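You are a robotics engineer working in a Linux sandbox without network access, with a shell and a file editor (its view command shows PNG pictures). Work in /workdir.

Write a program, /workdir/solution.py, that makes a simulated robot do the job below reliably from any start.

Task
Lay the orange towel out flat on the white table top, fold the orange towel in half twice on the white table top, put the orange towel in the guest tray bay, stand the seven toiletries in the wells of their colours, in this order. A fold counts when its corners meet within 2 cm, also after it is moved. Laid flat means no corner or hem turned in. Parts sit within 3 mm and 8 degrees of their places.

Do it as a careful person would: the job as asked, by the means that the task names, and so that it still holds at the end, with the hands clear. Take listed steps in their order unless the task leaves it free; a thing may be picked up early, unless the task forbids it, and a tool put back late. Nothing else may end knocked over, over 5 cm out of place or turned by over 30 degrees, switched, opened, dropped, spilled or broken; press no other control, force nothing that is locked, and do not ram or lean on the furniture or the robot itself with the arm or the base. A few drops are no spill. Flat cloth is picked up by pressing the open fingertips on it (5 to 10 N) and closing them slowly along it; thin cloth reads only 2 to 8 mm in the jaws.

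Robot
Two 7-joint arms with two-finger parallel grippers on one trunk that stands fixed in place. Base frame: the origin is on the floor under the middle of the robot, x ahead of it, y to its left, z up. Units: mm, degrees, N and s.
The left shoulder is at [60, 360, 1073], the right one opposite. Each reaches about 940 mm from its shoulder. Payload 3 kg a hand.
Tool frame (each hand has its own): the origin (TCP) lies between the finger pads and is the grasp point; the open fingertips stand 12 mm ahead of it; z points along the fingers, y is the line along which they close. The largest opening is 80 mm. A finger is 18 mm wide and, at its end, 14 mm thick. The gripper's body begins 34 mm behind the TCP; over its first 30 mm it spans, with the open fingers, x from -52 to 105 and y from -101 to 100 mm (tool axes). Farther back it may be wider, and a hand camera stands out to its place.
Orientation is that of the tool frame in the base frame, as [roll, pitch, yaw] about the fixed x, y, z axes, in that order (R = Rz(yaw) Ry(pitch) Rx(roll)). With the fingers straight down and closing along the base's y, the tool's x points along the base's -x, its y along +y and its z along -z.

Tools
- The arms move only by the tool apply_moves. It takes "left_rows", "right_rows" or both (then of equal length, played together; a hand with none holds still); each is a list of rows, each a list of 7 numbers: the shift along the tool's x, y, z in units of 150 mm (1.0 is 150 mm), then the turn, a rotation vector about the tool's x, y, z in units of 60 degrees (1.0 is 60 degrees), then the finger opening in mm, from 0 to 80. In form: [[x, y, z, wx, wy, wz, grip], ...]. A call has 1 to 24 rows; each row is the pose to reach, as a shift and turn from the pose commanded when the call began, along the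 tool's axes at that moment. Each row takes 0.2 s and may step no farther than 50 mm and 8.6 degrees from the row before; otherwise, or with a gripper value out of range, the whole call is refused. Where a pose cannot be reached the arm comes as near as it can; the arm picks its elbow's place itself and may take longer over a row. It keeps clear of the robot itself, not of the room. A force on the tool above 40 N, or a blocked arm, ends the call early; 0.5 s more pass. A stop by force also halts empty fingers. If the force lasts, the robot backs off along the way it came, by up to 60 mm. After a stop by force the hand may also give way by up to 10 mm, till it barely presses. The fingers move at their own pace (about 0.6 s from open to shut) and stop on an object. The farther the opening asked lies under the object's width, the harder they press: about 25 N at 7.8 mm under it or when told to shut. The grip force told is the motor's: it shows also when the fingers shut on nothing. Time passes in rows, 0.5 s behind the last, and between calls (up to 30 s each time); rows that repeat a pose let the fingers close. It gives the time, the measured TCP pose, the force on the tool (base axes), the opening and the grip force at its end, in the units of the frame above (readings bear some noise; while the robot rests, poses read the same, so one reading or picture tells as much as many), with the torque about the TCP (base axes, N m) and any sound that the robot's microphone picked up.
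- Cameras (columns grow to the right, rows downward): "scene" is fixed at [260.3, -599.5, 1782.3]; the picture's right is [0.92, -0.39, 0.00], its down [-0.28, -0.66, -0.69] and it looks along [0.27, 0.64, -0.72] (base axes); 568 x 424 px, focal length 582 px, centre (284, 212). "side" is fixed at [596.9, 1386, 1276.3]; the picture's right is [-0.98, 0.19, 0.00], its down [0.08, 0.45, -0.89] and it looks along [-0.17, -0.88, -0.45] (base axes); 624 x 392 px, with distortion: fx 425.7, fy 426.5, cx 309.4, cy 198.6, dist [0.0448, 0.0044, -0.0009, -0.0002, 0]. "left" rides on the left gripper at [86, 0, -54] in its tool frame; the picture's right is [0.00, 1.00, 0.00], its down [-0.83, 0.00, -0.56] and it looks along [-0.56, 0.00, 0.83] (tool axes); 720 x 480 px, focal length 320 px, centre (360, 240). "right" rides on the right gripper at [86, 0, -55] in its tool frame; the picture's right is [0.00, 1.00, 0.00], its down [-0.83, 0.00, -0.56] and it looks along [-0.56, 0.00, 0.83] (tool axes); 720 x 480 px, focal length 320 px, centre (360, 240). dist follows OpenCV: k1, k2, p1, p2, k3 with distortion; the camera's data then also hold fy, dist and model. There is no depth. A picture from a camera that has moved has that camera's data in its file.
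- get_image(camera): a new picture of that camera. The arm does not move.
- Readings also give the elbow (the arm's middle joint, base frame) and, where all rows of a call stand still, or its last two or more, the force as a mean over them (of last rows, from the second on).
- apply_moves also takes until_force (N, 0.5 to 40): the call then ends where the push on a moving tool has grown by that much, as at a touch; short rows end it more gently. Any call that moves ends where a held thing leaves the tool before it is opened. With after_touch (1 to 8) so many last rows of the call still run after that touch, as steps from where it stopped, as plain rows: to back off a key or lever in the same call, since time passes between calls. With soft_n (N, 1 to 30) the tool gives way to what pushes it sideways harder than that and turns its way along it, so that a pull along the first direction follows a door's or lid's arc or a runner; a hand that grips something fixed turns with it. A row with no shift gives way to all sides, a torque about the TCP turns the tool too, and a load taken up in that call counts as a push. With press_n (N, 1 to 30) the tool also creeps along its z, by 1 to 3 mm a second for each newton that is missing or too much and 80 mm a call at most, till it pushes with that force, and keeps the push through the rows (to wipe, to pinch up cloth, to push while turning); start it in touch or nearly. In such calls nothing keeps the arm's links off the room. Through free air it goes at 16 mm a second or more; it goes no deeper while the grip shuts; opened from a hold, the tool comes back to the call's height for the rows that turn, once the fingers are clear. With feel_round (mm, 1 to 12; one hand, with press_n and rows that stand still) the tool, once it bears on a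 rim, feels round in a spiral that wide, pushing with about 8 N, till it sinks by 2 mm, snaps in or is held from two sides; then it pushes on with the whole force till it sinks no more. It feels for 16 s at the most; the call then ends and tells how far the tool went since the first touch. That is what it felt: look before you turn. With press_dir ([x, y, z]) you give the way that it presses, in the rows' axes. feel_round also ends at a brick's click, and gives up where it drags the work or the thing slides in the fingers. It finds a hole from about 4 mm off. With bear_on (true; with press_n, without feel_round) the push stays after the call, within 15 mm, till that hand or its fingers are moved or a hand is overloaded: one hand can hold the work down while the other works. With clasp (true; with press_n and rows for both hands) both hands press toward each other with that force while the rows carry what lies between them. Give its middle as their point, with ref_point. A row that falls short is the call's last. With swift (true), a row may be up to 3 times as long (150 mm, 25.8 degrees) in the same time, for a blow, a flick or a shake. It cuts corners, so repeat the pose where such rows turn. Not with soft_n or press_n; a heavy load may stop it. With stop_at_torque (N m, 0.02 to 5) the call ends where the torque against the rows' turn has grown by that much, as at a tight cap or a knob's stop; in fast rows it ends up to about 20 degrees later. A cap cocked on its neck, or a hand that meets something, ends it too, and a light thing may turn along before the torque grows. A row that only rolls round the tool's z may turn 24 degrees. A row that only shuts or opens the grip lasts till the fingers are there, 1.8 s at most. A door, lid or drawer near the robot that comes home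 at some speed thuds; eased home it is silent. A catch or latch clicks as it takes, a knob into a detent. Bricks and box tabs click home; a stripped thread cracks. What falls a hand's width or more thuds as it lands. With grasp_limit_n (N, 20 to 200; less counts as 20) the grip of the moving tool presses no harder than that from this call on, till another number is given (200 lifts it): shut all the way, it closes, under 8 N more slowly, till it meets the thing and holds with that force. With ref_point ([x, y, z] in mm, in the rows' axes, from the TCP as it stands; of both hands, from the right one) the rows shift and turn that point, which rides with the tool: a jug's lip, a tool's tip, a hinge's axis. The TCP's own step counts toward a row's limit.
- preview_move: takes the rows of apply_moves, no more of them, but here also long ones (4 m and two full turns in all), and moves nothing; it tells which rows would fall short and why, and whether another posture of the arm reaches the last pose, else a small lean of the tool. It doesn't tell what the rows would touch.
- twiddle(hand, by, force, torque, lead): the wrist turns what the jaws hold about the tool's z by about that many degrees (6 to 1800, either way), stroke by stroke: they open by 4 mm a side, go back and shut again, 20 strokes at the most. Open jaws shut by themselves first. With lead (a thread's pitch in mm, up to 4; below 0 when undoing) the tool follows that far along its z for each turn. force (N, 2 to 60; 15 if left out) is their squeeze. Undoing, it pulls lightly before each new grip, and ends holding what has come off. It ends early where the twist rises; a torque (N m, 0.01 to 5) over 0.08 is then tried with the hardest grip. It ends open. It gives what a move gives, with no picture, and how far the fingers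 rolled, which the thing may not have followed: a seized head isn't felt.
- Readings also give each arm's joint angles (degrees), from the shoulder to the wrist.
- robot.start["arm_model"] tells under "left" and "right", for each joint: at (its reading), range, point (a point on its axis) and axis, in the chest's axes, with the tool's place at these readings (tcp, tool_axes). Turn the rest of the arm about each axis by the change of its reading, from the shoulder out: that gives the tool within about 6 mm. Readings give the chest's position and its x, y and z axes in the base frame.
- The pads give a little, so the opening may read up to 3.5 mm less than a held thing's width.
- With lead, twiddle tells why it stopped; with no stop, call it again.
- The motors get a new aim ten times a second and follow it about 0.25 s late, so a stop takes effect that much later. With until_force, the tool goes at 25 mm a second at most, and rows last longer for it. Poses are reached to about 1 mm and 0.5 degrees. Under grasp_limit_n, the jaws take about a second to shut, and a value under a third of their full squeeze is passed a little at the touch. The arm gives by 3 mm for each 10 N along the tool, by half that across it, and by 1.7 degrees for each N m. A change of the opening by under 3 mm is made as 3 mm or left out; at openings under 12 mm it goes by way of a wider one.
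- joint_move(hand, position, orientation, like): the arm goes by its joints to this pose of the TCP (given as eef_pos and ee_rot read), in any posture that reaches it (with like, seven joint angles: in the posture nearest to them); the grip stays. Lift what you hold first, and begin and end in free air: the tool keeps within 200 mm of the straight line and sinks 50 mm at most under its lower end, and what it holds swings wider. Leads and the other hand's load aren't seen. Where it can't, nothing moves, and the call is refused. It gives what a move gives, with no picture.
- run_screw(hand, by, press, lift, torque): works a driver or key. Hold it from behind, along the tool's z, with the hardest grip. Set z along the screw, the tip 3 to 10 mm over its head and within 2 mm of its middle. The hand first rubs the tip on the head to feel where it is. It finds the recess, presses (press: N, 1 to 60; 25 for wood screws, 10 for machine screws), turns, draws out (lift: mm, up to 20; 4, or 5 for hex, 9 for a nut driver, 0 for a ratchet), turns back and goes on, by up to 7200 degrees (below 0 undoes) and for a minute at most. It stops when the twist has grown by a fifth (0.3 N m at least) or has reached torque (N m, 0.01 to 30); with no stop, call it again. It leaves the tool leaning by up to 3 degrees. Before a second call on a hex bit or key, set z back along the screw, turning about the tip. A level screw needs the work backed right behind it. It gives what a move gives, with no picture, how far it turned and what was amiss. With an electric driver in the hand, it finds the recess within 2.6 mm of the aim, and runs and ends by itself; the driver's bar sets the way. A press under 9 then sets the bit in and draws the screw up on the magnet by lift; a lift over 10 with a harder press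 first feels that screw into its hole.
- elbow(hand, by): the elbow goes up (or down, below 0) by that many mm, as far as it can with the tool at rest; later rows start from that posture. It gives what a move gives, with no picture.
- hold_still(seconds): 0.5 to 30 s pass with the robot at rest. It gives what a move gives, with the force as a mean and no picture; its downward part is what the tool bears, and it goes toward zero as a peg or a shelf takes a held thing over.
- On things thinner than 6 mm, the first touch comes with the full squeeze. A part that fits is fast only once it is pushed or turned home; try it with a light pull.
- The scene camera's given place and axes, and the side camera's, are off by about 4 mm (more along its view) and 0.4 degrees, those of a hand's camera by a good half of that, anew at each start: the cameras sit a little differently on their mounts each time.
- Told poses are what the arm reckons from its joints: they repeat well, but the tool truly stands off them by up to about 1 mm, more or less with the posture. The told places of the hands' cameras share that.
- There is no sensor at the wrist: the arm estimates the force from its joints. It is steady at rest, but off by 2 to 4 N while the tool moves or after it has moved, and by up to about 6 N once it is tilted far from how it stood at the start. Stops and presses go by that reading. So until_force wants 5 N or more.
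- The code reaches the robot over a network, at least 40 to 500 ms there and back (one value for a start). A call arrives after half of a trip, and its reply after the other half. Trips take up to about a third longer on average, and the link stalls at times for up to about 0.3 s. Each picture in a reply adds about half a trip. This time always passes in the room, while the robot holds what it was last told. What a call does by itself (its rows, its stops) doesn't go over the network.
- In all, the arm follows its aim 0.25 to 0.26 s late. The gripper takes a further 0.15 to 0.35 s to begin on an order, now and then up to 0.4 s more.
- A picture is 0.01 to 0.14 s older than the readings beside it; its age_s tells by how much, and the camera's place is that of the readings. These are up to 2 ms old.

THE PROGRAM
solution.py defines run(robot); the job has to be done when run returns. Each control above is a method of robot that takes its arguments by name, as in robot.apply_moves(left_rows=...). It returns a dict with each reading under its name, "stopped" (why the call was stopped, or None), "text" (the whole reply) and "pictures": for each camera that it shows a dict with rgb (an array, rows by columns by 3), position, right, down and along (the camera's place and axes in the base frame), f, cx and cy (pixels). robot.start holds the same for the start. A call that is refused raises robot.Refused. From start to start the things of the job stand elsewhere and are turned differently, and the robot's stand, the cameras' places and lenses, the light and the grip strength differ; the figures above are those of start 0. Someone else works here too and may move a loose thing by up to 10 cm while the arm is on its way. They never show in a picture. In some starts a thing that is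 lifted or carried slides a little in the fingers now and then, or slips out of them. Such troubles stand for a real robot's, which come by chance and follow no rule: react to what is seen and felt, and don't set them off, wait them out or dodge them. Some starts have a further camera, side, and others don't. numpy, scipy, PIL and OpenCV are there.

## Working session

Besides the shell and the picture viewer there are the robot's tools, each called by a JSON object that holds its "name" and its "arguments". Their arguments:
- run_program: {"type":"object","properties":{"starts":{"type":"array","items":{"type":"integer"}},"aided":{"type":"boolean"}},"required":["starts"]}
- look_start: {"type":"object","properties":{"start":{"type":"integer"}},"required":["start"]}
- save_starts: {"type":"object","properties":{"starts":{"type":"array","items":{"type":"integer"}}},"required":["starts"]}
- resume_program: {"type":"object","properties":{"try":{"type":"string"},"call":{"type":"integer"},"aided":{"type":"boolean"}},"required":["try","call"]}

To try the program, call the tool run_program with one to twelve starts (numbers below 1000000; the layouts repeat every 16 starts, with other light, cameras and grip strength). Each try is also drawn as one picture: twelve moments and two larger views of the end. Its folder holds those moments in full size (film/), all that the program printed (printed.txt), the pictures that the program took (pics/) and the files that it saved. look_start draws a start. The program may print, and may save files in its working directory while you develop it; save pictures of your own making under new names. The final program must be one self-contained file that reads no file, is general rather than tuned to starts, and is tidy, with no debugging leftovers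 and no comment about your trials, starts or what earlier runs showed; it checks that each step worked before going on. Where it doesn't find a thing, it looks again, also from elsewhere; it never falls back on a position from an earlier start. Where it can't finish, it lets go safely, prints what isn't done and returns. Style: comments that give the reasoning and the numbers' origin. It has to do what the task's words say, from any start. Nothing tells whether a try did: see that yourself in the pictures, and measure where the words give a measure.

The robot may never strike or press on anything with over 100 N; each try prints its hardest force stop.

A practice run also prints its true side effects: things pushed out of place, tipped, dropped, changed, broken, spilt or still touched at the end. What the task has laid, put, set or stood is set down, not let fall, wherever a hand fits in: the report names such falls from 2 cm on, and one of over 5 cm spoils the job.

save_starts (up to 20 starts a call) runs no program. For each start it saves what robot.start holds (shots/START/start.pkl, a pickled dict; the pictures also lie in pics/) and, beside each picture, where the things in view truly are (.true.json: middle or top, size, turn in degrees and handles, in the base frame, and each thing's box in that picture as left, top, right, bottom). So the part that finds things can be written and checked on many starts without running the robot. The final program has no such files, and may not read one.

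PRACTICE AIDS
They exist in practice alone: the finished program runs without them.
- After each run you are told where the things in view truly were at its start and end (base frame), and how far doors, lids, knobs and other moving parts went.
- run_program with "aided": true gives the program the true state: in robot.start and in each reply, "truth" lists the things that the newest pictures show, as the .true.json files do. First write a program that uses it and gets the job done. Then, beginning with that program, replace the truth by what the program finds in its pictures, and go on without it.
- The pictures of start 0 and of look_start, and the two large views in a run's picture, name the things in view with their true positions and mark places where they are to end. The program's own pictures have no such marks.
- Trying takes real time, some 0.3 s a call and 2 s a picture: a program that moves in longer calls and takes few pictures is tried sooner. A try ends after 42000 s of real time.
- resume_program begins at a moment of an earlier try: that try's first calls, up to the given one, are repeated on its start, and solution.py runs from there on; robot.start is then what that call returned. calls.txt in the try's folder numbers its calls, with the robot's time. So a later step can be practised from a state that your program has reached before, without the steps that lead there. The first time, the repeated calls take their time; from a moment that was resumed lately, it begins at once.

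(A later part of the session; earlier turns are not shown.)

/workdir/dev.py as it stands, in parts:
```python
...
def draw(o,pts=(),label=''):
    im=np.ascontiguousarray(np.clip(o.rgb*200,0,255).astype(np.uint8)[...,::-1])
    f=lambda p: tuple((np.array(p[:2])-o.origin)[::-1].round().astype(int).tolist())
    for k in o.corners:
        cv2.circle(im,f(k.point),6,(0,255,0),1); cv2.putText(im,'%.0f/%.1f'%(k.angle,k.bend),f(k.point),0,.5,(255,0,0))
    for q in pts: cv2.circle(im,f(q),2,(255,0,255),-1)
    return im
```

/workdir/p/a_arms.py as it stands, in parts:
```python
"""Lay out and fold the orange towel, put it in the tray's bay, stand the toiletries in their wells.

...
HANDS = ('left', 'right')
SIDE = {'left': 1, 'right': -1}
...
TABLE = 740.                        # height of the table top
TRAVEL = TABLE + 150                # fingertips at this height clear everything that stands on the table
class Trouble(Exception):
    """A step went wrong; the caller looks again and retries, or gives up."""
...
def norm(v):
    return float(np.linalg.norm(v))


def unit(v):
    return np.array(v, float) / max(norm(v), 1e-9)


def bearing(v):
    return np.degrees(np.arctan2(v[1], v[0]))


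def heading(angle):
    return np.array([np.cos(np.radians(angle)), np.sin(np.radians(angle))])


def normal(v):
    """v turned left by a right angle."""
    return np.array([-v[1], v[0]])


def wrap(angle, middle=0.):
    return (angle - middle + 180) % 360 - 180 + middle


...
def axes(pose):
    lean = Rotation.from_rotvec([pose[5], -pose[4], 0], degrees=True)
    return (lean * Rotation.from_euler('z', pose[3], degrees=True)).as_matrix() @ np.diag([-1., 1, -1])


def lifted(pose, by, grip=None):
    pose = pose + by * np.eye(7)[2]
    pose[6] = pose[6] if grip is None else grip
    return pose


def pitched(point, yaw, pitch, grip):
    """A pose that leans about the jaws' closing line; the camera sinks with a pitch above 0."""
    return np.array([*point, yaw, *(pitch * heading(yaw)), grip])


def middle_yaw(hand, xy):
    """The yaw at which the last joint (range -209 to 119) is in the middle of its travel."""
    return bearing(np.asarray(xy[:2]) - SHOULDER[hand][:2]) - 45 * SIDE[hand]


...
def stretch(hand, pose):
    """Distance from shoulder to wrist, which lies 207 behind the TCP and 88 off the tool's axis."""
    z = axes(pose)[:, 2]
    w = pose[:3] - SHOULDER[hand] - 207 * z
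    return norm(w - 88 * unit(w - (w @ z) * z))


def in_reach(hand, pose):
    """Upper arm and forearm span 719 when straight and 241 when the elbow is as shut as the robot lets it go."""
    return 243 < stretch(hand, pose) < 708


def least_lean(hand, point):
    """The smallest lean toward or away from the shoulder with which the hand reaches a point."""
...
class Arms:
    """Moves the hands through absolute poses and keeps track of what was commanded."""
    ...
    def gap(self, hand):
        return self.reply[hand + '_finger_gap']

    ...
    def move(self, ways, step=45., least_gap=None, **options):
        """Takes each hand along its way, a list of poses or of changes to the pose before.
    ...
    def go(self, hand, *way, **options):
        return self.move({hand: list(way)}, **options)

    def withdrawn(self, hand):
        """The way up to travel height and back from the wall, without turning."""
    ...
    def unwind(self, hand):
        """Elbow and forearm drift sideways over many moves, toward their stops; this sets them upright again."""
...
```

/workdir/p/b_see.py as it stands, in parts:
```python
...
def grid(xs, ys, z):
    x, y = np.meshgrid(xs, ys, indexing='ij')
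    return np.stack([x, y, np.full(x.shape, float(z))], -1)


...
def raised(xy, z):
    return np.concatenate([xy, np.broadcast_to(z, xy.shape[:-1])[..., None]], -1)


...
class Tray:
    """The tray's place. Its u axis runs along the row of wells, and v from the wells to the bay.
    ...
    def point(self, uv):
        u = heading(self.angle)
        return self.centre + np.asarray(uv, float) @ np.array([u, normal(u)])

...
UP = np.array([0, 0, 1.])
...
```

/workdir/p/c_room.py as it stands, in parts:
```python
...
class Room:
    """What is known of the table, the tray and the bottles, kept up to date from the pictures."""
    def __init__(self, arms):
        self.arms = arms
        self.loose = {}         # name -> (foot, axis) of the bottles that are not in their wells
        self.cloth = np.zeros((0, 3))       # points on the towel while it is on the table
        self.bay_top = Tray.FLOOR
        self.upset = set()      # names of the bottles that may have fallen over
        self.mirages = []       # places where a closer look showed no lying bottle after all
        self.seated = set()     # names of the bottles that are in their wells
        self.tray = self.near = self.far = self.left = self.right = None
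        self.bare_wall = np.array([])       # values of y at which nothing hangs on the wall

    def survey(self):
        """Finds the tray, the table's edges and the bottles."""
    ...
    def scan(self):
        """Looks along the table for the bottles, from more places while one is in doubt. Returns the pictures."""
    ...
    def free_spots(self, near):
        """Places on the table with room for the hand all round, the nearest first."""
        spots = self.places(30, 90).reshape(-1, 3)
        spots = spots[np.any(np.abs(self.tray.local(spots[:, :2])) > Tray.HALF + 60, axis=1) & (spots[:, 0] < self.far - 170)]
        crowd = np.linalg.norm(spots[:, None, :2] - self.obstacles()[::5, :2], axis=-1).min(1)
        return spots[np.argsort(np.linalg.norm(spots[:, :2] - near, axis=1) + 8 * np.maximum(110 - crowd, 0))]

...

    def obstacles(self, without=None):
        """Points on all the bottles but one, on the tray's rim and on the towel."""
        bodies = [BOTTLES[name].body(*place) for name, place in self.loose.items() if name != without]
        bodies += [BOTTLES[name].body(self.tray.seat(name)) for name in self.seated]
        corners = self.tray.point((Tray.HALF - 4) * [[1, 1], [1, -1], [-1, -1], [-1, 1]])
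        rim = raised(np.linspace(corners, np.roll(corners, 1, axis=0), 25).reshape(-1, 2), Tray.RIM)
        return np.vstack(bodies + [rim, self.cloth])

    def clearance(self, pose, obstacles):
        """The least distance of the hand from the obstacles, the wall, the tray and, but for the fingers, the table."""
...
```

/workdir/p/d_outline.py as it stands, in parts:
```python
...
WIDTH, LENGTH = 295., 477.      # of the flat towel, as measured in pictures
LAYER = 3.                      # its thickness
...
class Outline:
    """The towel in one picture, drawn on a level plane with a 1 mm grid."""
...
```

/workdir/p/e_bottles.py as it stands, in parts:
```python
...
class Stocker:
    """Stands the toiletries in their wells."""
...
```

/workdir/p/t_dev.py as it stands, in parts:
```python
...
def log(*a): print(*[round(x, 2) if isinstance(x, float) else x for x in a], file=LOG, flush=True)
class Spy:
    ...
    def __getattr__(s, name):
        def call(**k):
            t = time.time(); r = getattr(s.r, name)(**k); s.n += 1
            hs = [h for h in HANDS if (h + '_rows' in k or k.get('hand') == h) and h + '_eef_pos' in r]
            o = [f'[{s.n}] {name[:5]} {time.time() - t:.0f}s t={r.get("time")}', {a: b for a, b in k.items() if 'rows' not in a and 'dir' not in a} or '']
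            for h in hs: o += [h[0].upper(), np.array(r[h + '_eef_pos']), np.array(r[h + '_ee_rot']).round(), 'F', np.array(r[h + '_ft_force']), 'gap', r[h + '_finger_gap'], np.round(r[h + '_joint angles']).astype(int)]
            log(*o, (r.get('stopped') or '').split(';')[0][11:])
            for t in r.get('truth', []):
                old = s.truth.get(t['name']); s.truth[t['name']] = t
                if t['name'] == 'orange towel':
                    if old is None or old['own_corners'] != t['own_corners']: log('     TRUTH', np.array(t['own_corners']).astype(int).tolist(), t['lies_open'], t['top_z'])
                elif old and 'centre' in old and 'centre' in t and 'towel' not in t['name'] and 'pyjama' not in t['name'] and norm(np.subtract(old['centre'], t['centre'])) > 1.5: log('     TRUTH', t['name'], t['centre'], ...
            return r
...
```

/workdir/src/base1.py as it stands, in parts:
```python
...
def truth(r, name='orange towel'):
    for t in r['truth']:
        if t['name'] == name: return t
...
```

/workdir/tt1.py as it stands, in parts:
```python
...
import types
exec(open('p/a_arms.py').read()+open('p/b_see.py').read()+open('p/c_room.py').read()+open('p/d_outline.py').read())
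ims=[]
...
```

View /workdir/v/m.jpg

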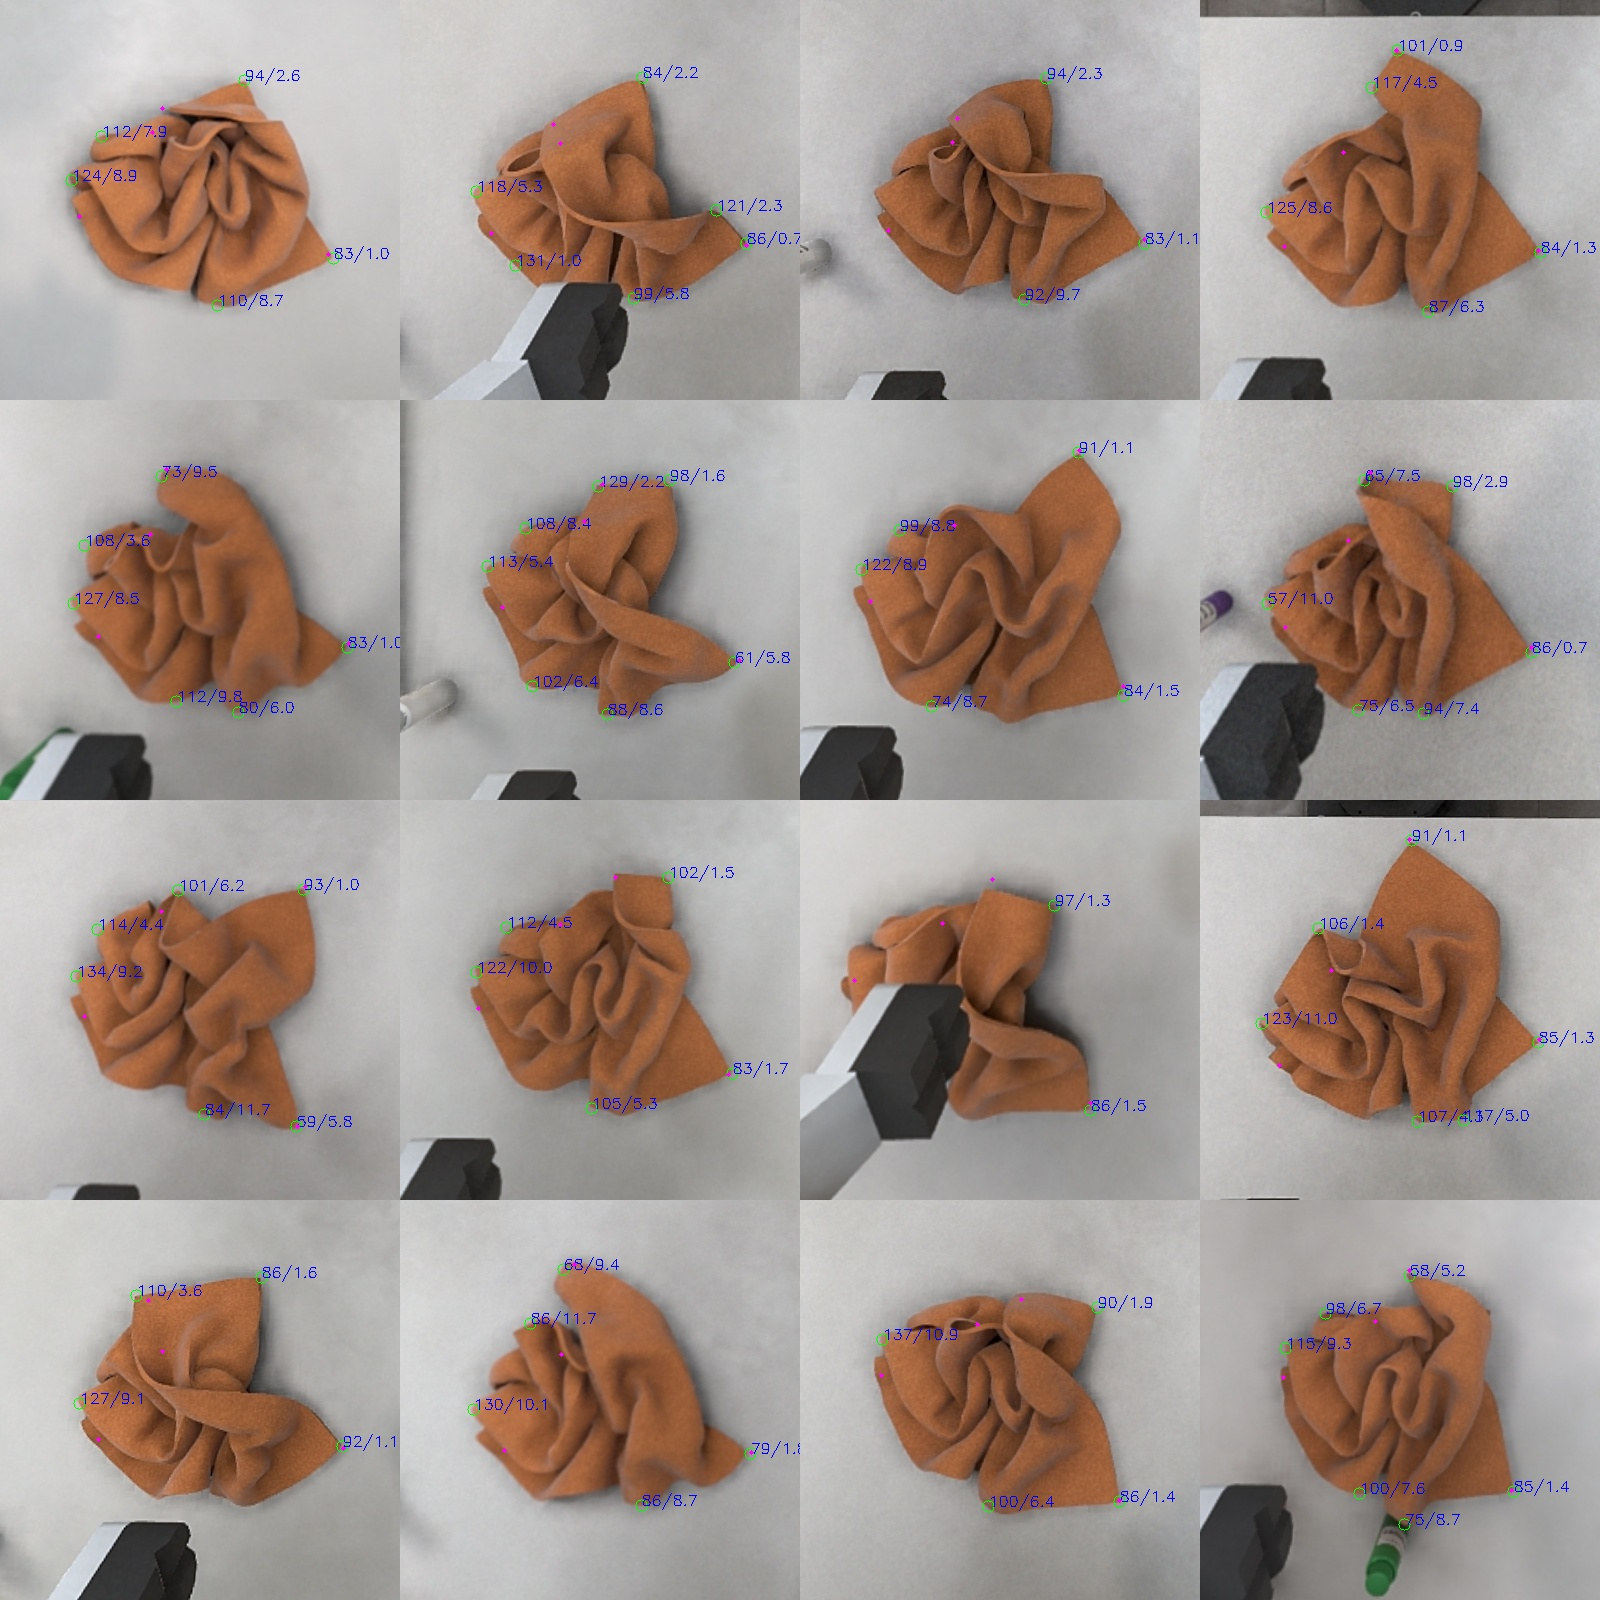

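```bash
cd /workdir && cat > p/f_towel.py <<'E'

# ---------------------------------------------------------------- laying out and folding the towel

TIP = 12.           # the fingertips stand this far ahead of the TCP
LEAST_GAP = 2.3     # one layer reads about 4 between the fingers; under this they hold nothing


class Folder:
    """Lays the towel out, folds it and puts it in the bay.

    The heap is opened in three moves. Dragged by one corner, the towel becomes a kite whose tip is the
    opposite corner. Hung from both of these and laid down, it is folded along its diagonal, and a long
    hem lies open on top. Hung from that hem and laid down, it is flat, or will be after a second pass.
    """

    def __init__(self, room, stocker):
        self.room, self.arms, self.stocker = room, room.arms, stocker
        self.site = None        # the near right corner of the place where the towel is laid out
        self.centre = np.array([room.near + 210, room.tray.outline()[:, 1].max() + 310])     # where to look for it
        self.used = []          # places where a pinch failed, or where the fingers last let go

    # ---- looking

    def look(self, hand='left', height=430, layers=1):
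        """The outline of the whole towel from straight above; the slight pitch keeps the fingers out of the way."""
        room, outline = self.room, None
        for shift in ((0, 0), (0, 0), (0, 0), (0, -250), (150, 250), (0, -600)):
            spot = self.centre + (0 if outline else np.array(shift))
            hand = hand if spot[1] > -120 else 'right'
            with contextlib.suppress(Trouble):
                outline = Outline(self.arms.look(hand, spot, height, 8), room, TABLE + LAYER * layers)
                self.centre, height = outline.centre, min(height + 50, 520)
                if outline.whole and norm(outline.centre - spot) < 110:
                    break
        if outline is None:
            raise Trouble('the towel was not found')
        # A heap is up to 85 high, and its height goes with how little of the table it covers.
        room.cloth = raised(outline.points[::401], TABLE + np.clip(24 / (outline.area * layers), 20, 85))
        show(outline)
        return outline

    # ---- the place of work

    def in_the_way(self, site):
        """The bottles that the towel, or the right hand at its corners, could touch."""
        x, y = site
        return [name for name, (foot, _) in self.room.loose.items()
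                if foot[0] < x + WIDTH + 60 and foot[1] > y - 140 or foot[0] < x + WIDTH + 135 and foot[1] > y - 60]

    def clear_site(self):
        """Chooses where to lay the towel out: within both arms' reach, and with the fewest bottles to move aside."""
        room = self.room

        def cost(site):
            far_right = stretch('right', pitched([*site + [WIDTH - 12, 22], TABLE + 15], 90, 0, 0))
            near_left = stretch('left', pitched([*site + [12, LENGTH - 22], TABLE + 15], -90, 0, 0))
            return (max(far_right - 695, 0) + max(262 - near_left, 0) + 30 * len(self.in_the_way(site))
                    + norm(site - [room.near + 65, room.left - 85 - LENGTH]) / 20)

        self.site = min(grid(room.near + np.arange(35, 200, 10), np.arange(
            room.tray.outline()[:, 1].max() + 35, room.left - 35 - LENGTH, 10), 0)[..., :2].reshape(-1, 2), key=cost)
        room.reserved = self.site + [WIDTH + 170, -170]
        log('site', self.site, self.in_the_way(self.site))
        for _ in range(6):
            names = self.in_the_way(self.site)
            if not names:
                return
            try:
                self.stocker.shift(names)
            except Trouble as trouble:
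                log('TROUBLE', trouble)
                self.stocker.recover()
                room.scan()

    # ---- pinching

    def pinch_pose(self, hand, point, inward, opening, turns, layers=1):
        """(cost, pose) for a pinch that closes across `inward`, turned from that by one of `turns`."""
        best, obstacles = (np.inf, None), self.room.obstacles(cloth=False)
        for turn, pitch, roll in itertools.product(turns, (0, -10, 8, -20, -30, -40), (0, 4, -4)):
            cost = abs(wrap(2 * turn)) / 20 + abs(pitch) / 8 + abs(roll) / 2
            yaw = wrap(bearing(inward) + turn, middle_yaw(hand, point))
            if cost >= best[0] or abs(yaw - middle_yaw(hand, point)) > 145:
                continue
            pose = pitched([*point, TABLE + .5 + LAYER * layers], yaw, pitch, opening)
            pose[4:6] += roll * normal(heading(yaw))
            pose[:3] -= TIP * axes(pose)[:, 2] - 9 * abs(np.sin(np.radians(pitch))) * UP    # 9: half a finger's width
            if all(in_reach(hand, lifted(pose, by)) for by in (0, 70)):
                room = self.room.clearance(pose, obstacles)
                if room > 5:
                    best = min(best, (cost + max(20 - room, 0) / 4, pose), key=operator.itemgetter(0))
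        return best

    def approach(self, poses):
        """Brings the open fingers down to the cloth, ever more slowly, so that they don't strike the table."""
        arms, ways = self.arms, {}
        for hand, pose in poses.items():
            arms.unwind(hand)
            over = lifted(pose, TRAVEL - pose[2])
            over[4:6] = over[4:6] if in_reach(hand, over) else least_lean(hand, over)
            ways[hand] = arms.withdrawn(hand) + [over] + [lifted(pose, by) for by in (70, 35, 15, 7, 3, 1)]
        arms.move(ways)

    def pinch(self, poses):
        """Presses the fingertips on the cloth and closes them along it, one hand after the other."""
        arms = self.arms
        self.used += [pose[:2] for pose in poses.values()]
        self.approach(poses)
        for hand, pose in poses.items():
            arms.go(hand, *[dict(grip=grip) for grip in (pose[6], pose[6], 0, 0)], press_n=7)
            if arms.gap(hand) < LEAST_GAP:
                raise Trouble('the fingers missed the towel')

    def let_go(self, *hands):
        """Opens a little, so that the fingers don't push the cloth about, and draws them out upward."""
        poses = {hand: self.arms.pose[hand] for hand in hands}
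        self.used = [pose[:2] for pose in poses.values()]
        self.arms.move({hand: [lifted(pose, by, max(pose[6], 25)) for by in (0, 25, 85)] for hand, pose in poses.items()})

    def worn(self, point):
        return any(norm(point - place) < 60 for place in self.used)

    # ---- laying out

    def lay(self, span, way):
        """Hangs the towel between both hands and lays it down, away from the robot (way 1) or toward it (-1).

        The free edge touches down at the site's side, and the hands then sink as fast as they advance.
        """
        start, middle = self.site[0] + WIDTH * (way < 0), self.site[1] + LENGTH / 2

        def sweep(marks, step):
            self.arms.move({hand: [dict(xy=(start + way * x, middle + SIDE[hand] * span / 2), z=TABLE + z, yaw=-90 * SIDE[hand])
                                   for x, z in marks] for hand in HANDS}, step)

        self.arms.move({hand: [dict(z=TABLE + 60)] for hand in HANDS})
        sweep([(120, 190), (-10, 320), (-40, 305)], 45)
        sweep([(-35, 282), (10, 255), (245, 50), (270, 35)], 30)
        self.let_go(*HANDS)

    def spread(self, outline):
        """Lays the towel out from a long hem, if one can be seen and taken at both ends."""
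        best = np.inf, None, None
        for left, right in itertools.permutations(outline.corners, 2):
            along = left.point - right.point
            if not 425 < norm(along) < 515 or along[1] < .3 * norm(along):
                continue
            edge = outline.edge(right.point, left.point)
            side = np.sign(normal(along) @ (left.inward + right.inward))    # 1 if the cloth is on the robot's side
            along, poses = unit(along), {}
            cost = 40 * (1 - edge) + abs(norm(left.point - right.point) - LENGTH) / 8
            for hand, corner in zip(HANDS, (left, right)):
                inward = -SIDE[hand] * along
                effort, poses[hand] = self.pinch_pose(hand, corner.point + 22 * inward + 12 * side * normal(along), inward, 50,
                                                      SIDE[hand] * -side * np.array([0, -10, 15, 30, 45, 65, 90]))
                cost += effort + corner.bend + abs(corner.angle - 90) / 10 + 5 * self.worn(corner.point)
            log('   pair', left.point, right.point, 'edge', edge, 'cost', cost)
            if edge > .75 and cost < best[0]:
                best = cost, poses, side
        _, poses, side = best
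        if poses:
            self.pinch(poses)
            self.lay(min(LENGTH - 47, norm((poses['left'] - poses['right'])[:2]) + 25), side)
        return bool(poses)

    def stretch_out(self, outline):
        """Drags the towel out by the corner that stands out most, and lays it down from its diagonal."""
        arms, room = self.arms, self.room
        options = []
        for corner in outline.corners:
            effort, pose = self.pinch_pose('left', corner.point + 25 * corner.inward, corner.inward, 40, range(-180, 180, 30))
            options.append((4 * effort + 2 * corner.bend + 40 * self.worn(corner.point) - norm(corner.point - outline.centre), pose))
        pose = min(options, key=operator.itemgetter(0), default=(0, None))[1]
        if pose is None:
            raise Trouble('no corner of the towel can be taken')
        self.pinch({'left': pose})
        # The diagonal is 560 long, so at 560 over the table the tip just hangs clear.
        foot = np.array([self.site[0] + 60, max(self.site[1] - 20, room.tray.outline()[:, 1].max() + 75)])
        head = np.array([self.site[0] + 250, min(foot[1] + 520, room.left - 25)])
        along = unit(head - foot)
        yaw = bearing(-along)
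        arms.go('left', dict(z=TABLE + 150), dict(xy=foot + 170 * along, z=TABLE + 560, yaw=yaw), *[dict(xy=foot)] * 5)
        arms.go('left', dict(xy=foot + 60 * along, z=TABLE + 480), dict(xy=head - 30 * along, z=TABLE + 50), dict(xy=head, z=TABLE + 35))
        if arms.gap('left') < LEAST_GAP:
            raise Trouble('the towel slipped from the fingers')
        kite = Outline(arms.look('right', foot + 120 * along, 400, 8), room)
        show(kite)
        tip = max(kite.corners, key=lambda corner: norm(corner.point - head), default=None)
        # A short kite means that the corner was only a fold; its tip is a true corner to begin again with.
        length = norm(tip.point - head) if tip else 0
        log('   kite', length, tip)
        pose = self.pinch_pose('right', tip.point + 25 * tip.inward, tip.inward, 40, range(-45, 46, 15))[1] if length > 480 else None
        if pose is None:
            self.let_go('left')
            return
        self.pinch({'right': pose})
        self.lay(min(490, length - 30), -1)

    @staticmethod
    def rectangle(outline, width, length, slack):
        """The outline's corners (near right, far right, far left, near left) if it is a rectangle of this size."""
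        points = np.array([corner.point for corner in outline.corners if abs(corner.angle - 90) < 22 and corner.bend < 3.5])
        if len(points) != 4:
            return None
        points = np.roll(points, -np.argmin(points.sum(1)), axis=0)
        sides = np.linalg.norm(np.roll(points, -1, axis=0) - points, axis=1)
        log('   sides', sides, 'area', outline.area)
        fits = np.abs(sides - [width, length] * 2).max() < slack and abs(outline.area * WIDTH * LENGTH / (width * length) - 1) < slack / 300
        return points if fits else None

    def lay_flat(self):
        """Returns the flat towel's corners."""
        for _ in range(16):
            try:
                outline = self.look()
                corners = self.rectangle(outline, WIDTH, LENGTH, 12)
                if corners is not None:
                    return corners
                if not self.spread(outline):
                    self.stretch_out(outline)
            except Trouble as trouble:
                log('TROUBLE', trouble)
                self.recover()
        raise Trouble('the towel could not be laid flat')

    def recover(self):
        """Lets the towel down onto the table if it is still held."""
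        holding = [hand for hand in HANDS if self.arms.pose[hand][6] < 10]
        with contextlib.suppress(Trouble):
            if holding:
                self.arms.move({hand: [dict(z=min(self.arms.pose[hand][2], TABLE + 45))] for hand in holding}, 30)
        if holding:
            used = self.used
            self.let_go(*holding)
            self.used += used
E
python3 - <<'E'
import re
s=open('p/c_room.py').read()
s=s.replace('''    def obstacles(self, without=None):''','''    def obstacles(self, without=None, cloth=True):''')
s=s.replace('''return np.vstack(bodies + [rim, self.cloth])''','''return np.vstack(bodies + [rim] + [self.cloth] * cloth)''')
s=s.replace('''        self.bay_top = Tray.FLOOR
''','''        self.reserved = -np.inf, np.inf     # nearer than this x and left of this y is kept free for the towel
        self.bay_top = Tray.FLOOR
''')
s=s.replace('''        crowd = np.linalg.norm(spots[:, None, :2]''','''        spots = spots[(spots[:, 0] > self.reserved[0]) | (spots[:, 1] < self.reserved[1])]
        crowd = np.linalg.norm(spots[:, None, :2]''')
open('p/c_room.py','w').write(s)
E
cat >> p/t_dev.py <<'E'
SHOWN = [0]; SPY = [None]
def show(o, pts=()):
    spy = SPY[0]
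    im = np.ascontiguousarray(np.clip(o.rgb * 200, 0, 255).astype(np.uint8)[..., ::-1])
    f = lambda p: tuple((np.array(p[:2]) - o.origin)[::-1].round().astype(int).tolist())
    for k in o.corners:
        cv2.circle(im, f(k.point), 6, (0, 255, 0), 1); cv2.putText(im, '%.0f/%.1f' % (k.angle, k.bend), f(k.point), 0, .6, (255, 0, 0), 2)
    for q in list(pts) + spy.truth.get('orange towel', {}).get('own_corners', []): cv2.circle(im, f(q), 3, (255, 0, 255), -1)
    lo = max(int(o.centre[1] - o.origin[1]) - 350, 0); lo = min(lo, im.shape[1] - 700)
    cv2.imwrite('o_%03d.jpg' % spy.n, im[:520, lo:lo + 700])
    log('   outline', o.centre, 'area', o.area, o.whole, [(k.point.round().tolist(), round(k.angle), round(float(k.bend), 1)) for k in o.corners])
E
cat > p/t_flat.py <<'E'
def run(robot):
    SPY[0] = Spy(robot); arms = Arms(SPY[0]); room = Room(arms)
    try:
        room.survey()
        folder = Folder(room, Stocker(room))
        folder.look(); folder.clear_site()
        corners = folder.lay_flat()
        print('flat', SPY[0].n, arms.reply['time'], SPY[0].truth['orange towel']['lies_open'])
    except Exception as e:
        log(traceback.format_exc()); print('FAIL', repr(e))
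E
cat > build.sh <<'E'
#!/bin/bash
cd /workdir; cat p/a_arms.py p/b_see.py p/c_room.py p/d_outline.py p/e_bottles.py p/f_*.py p/t_dev.py $1 > solution.py; python3 -m pyflakes solution.py 2>/dev/null; python3 -c "import ast;ast.parse(open('solution.py').read())"
E
sed -i 's/for _ in range(16):/for _ in range(8):/' p/f_towel.py
./build.sh p/t_flat.py
```

```text
(no output)
```

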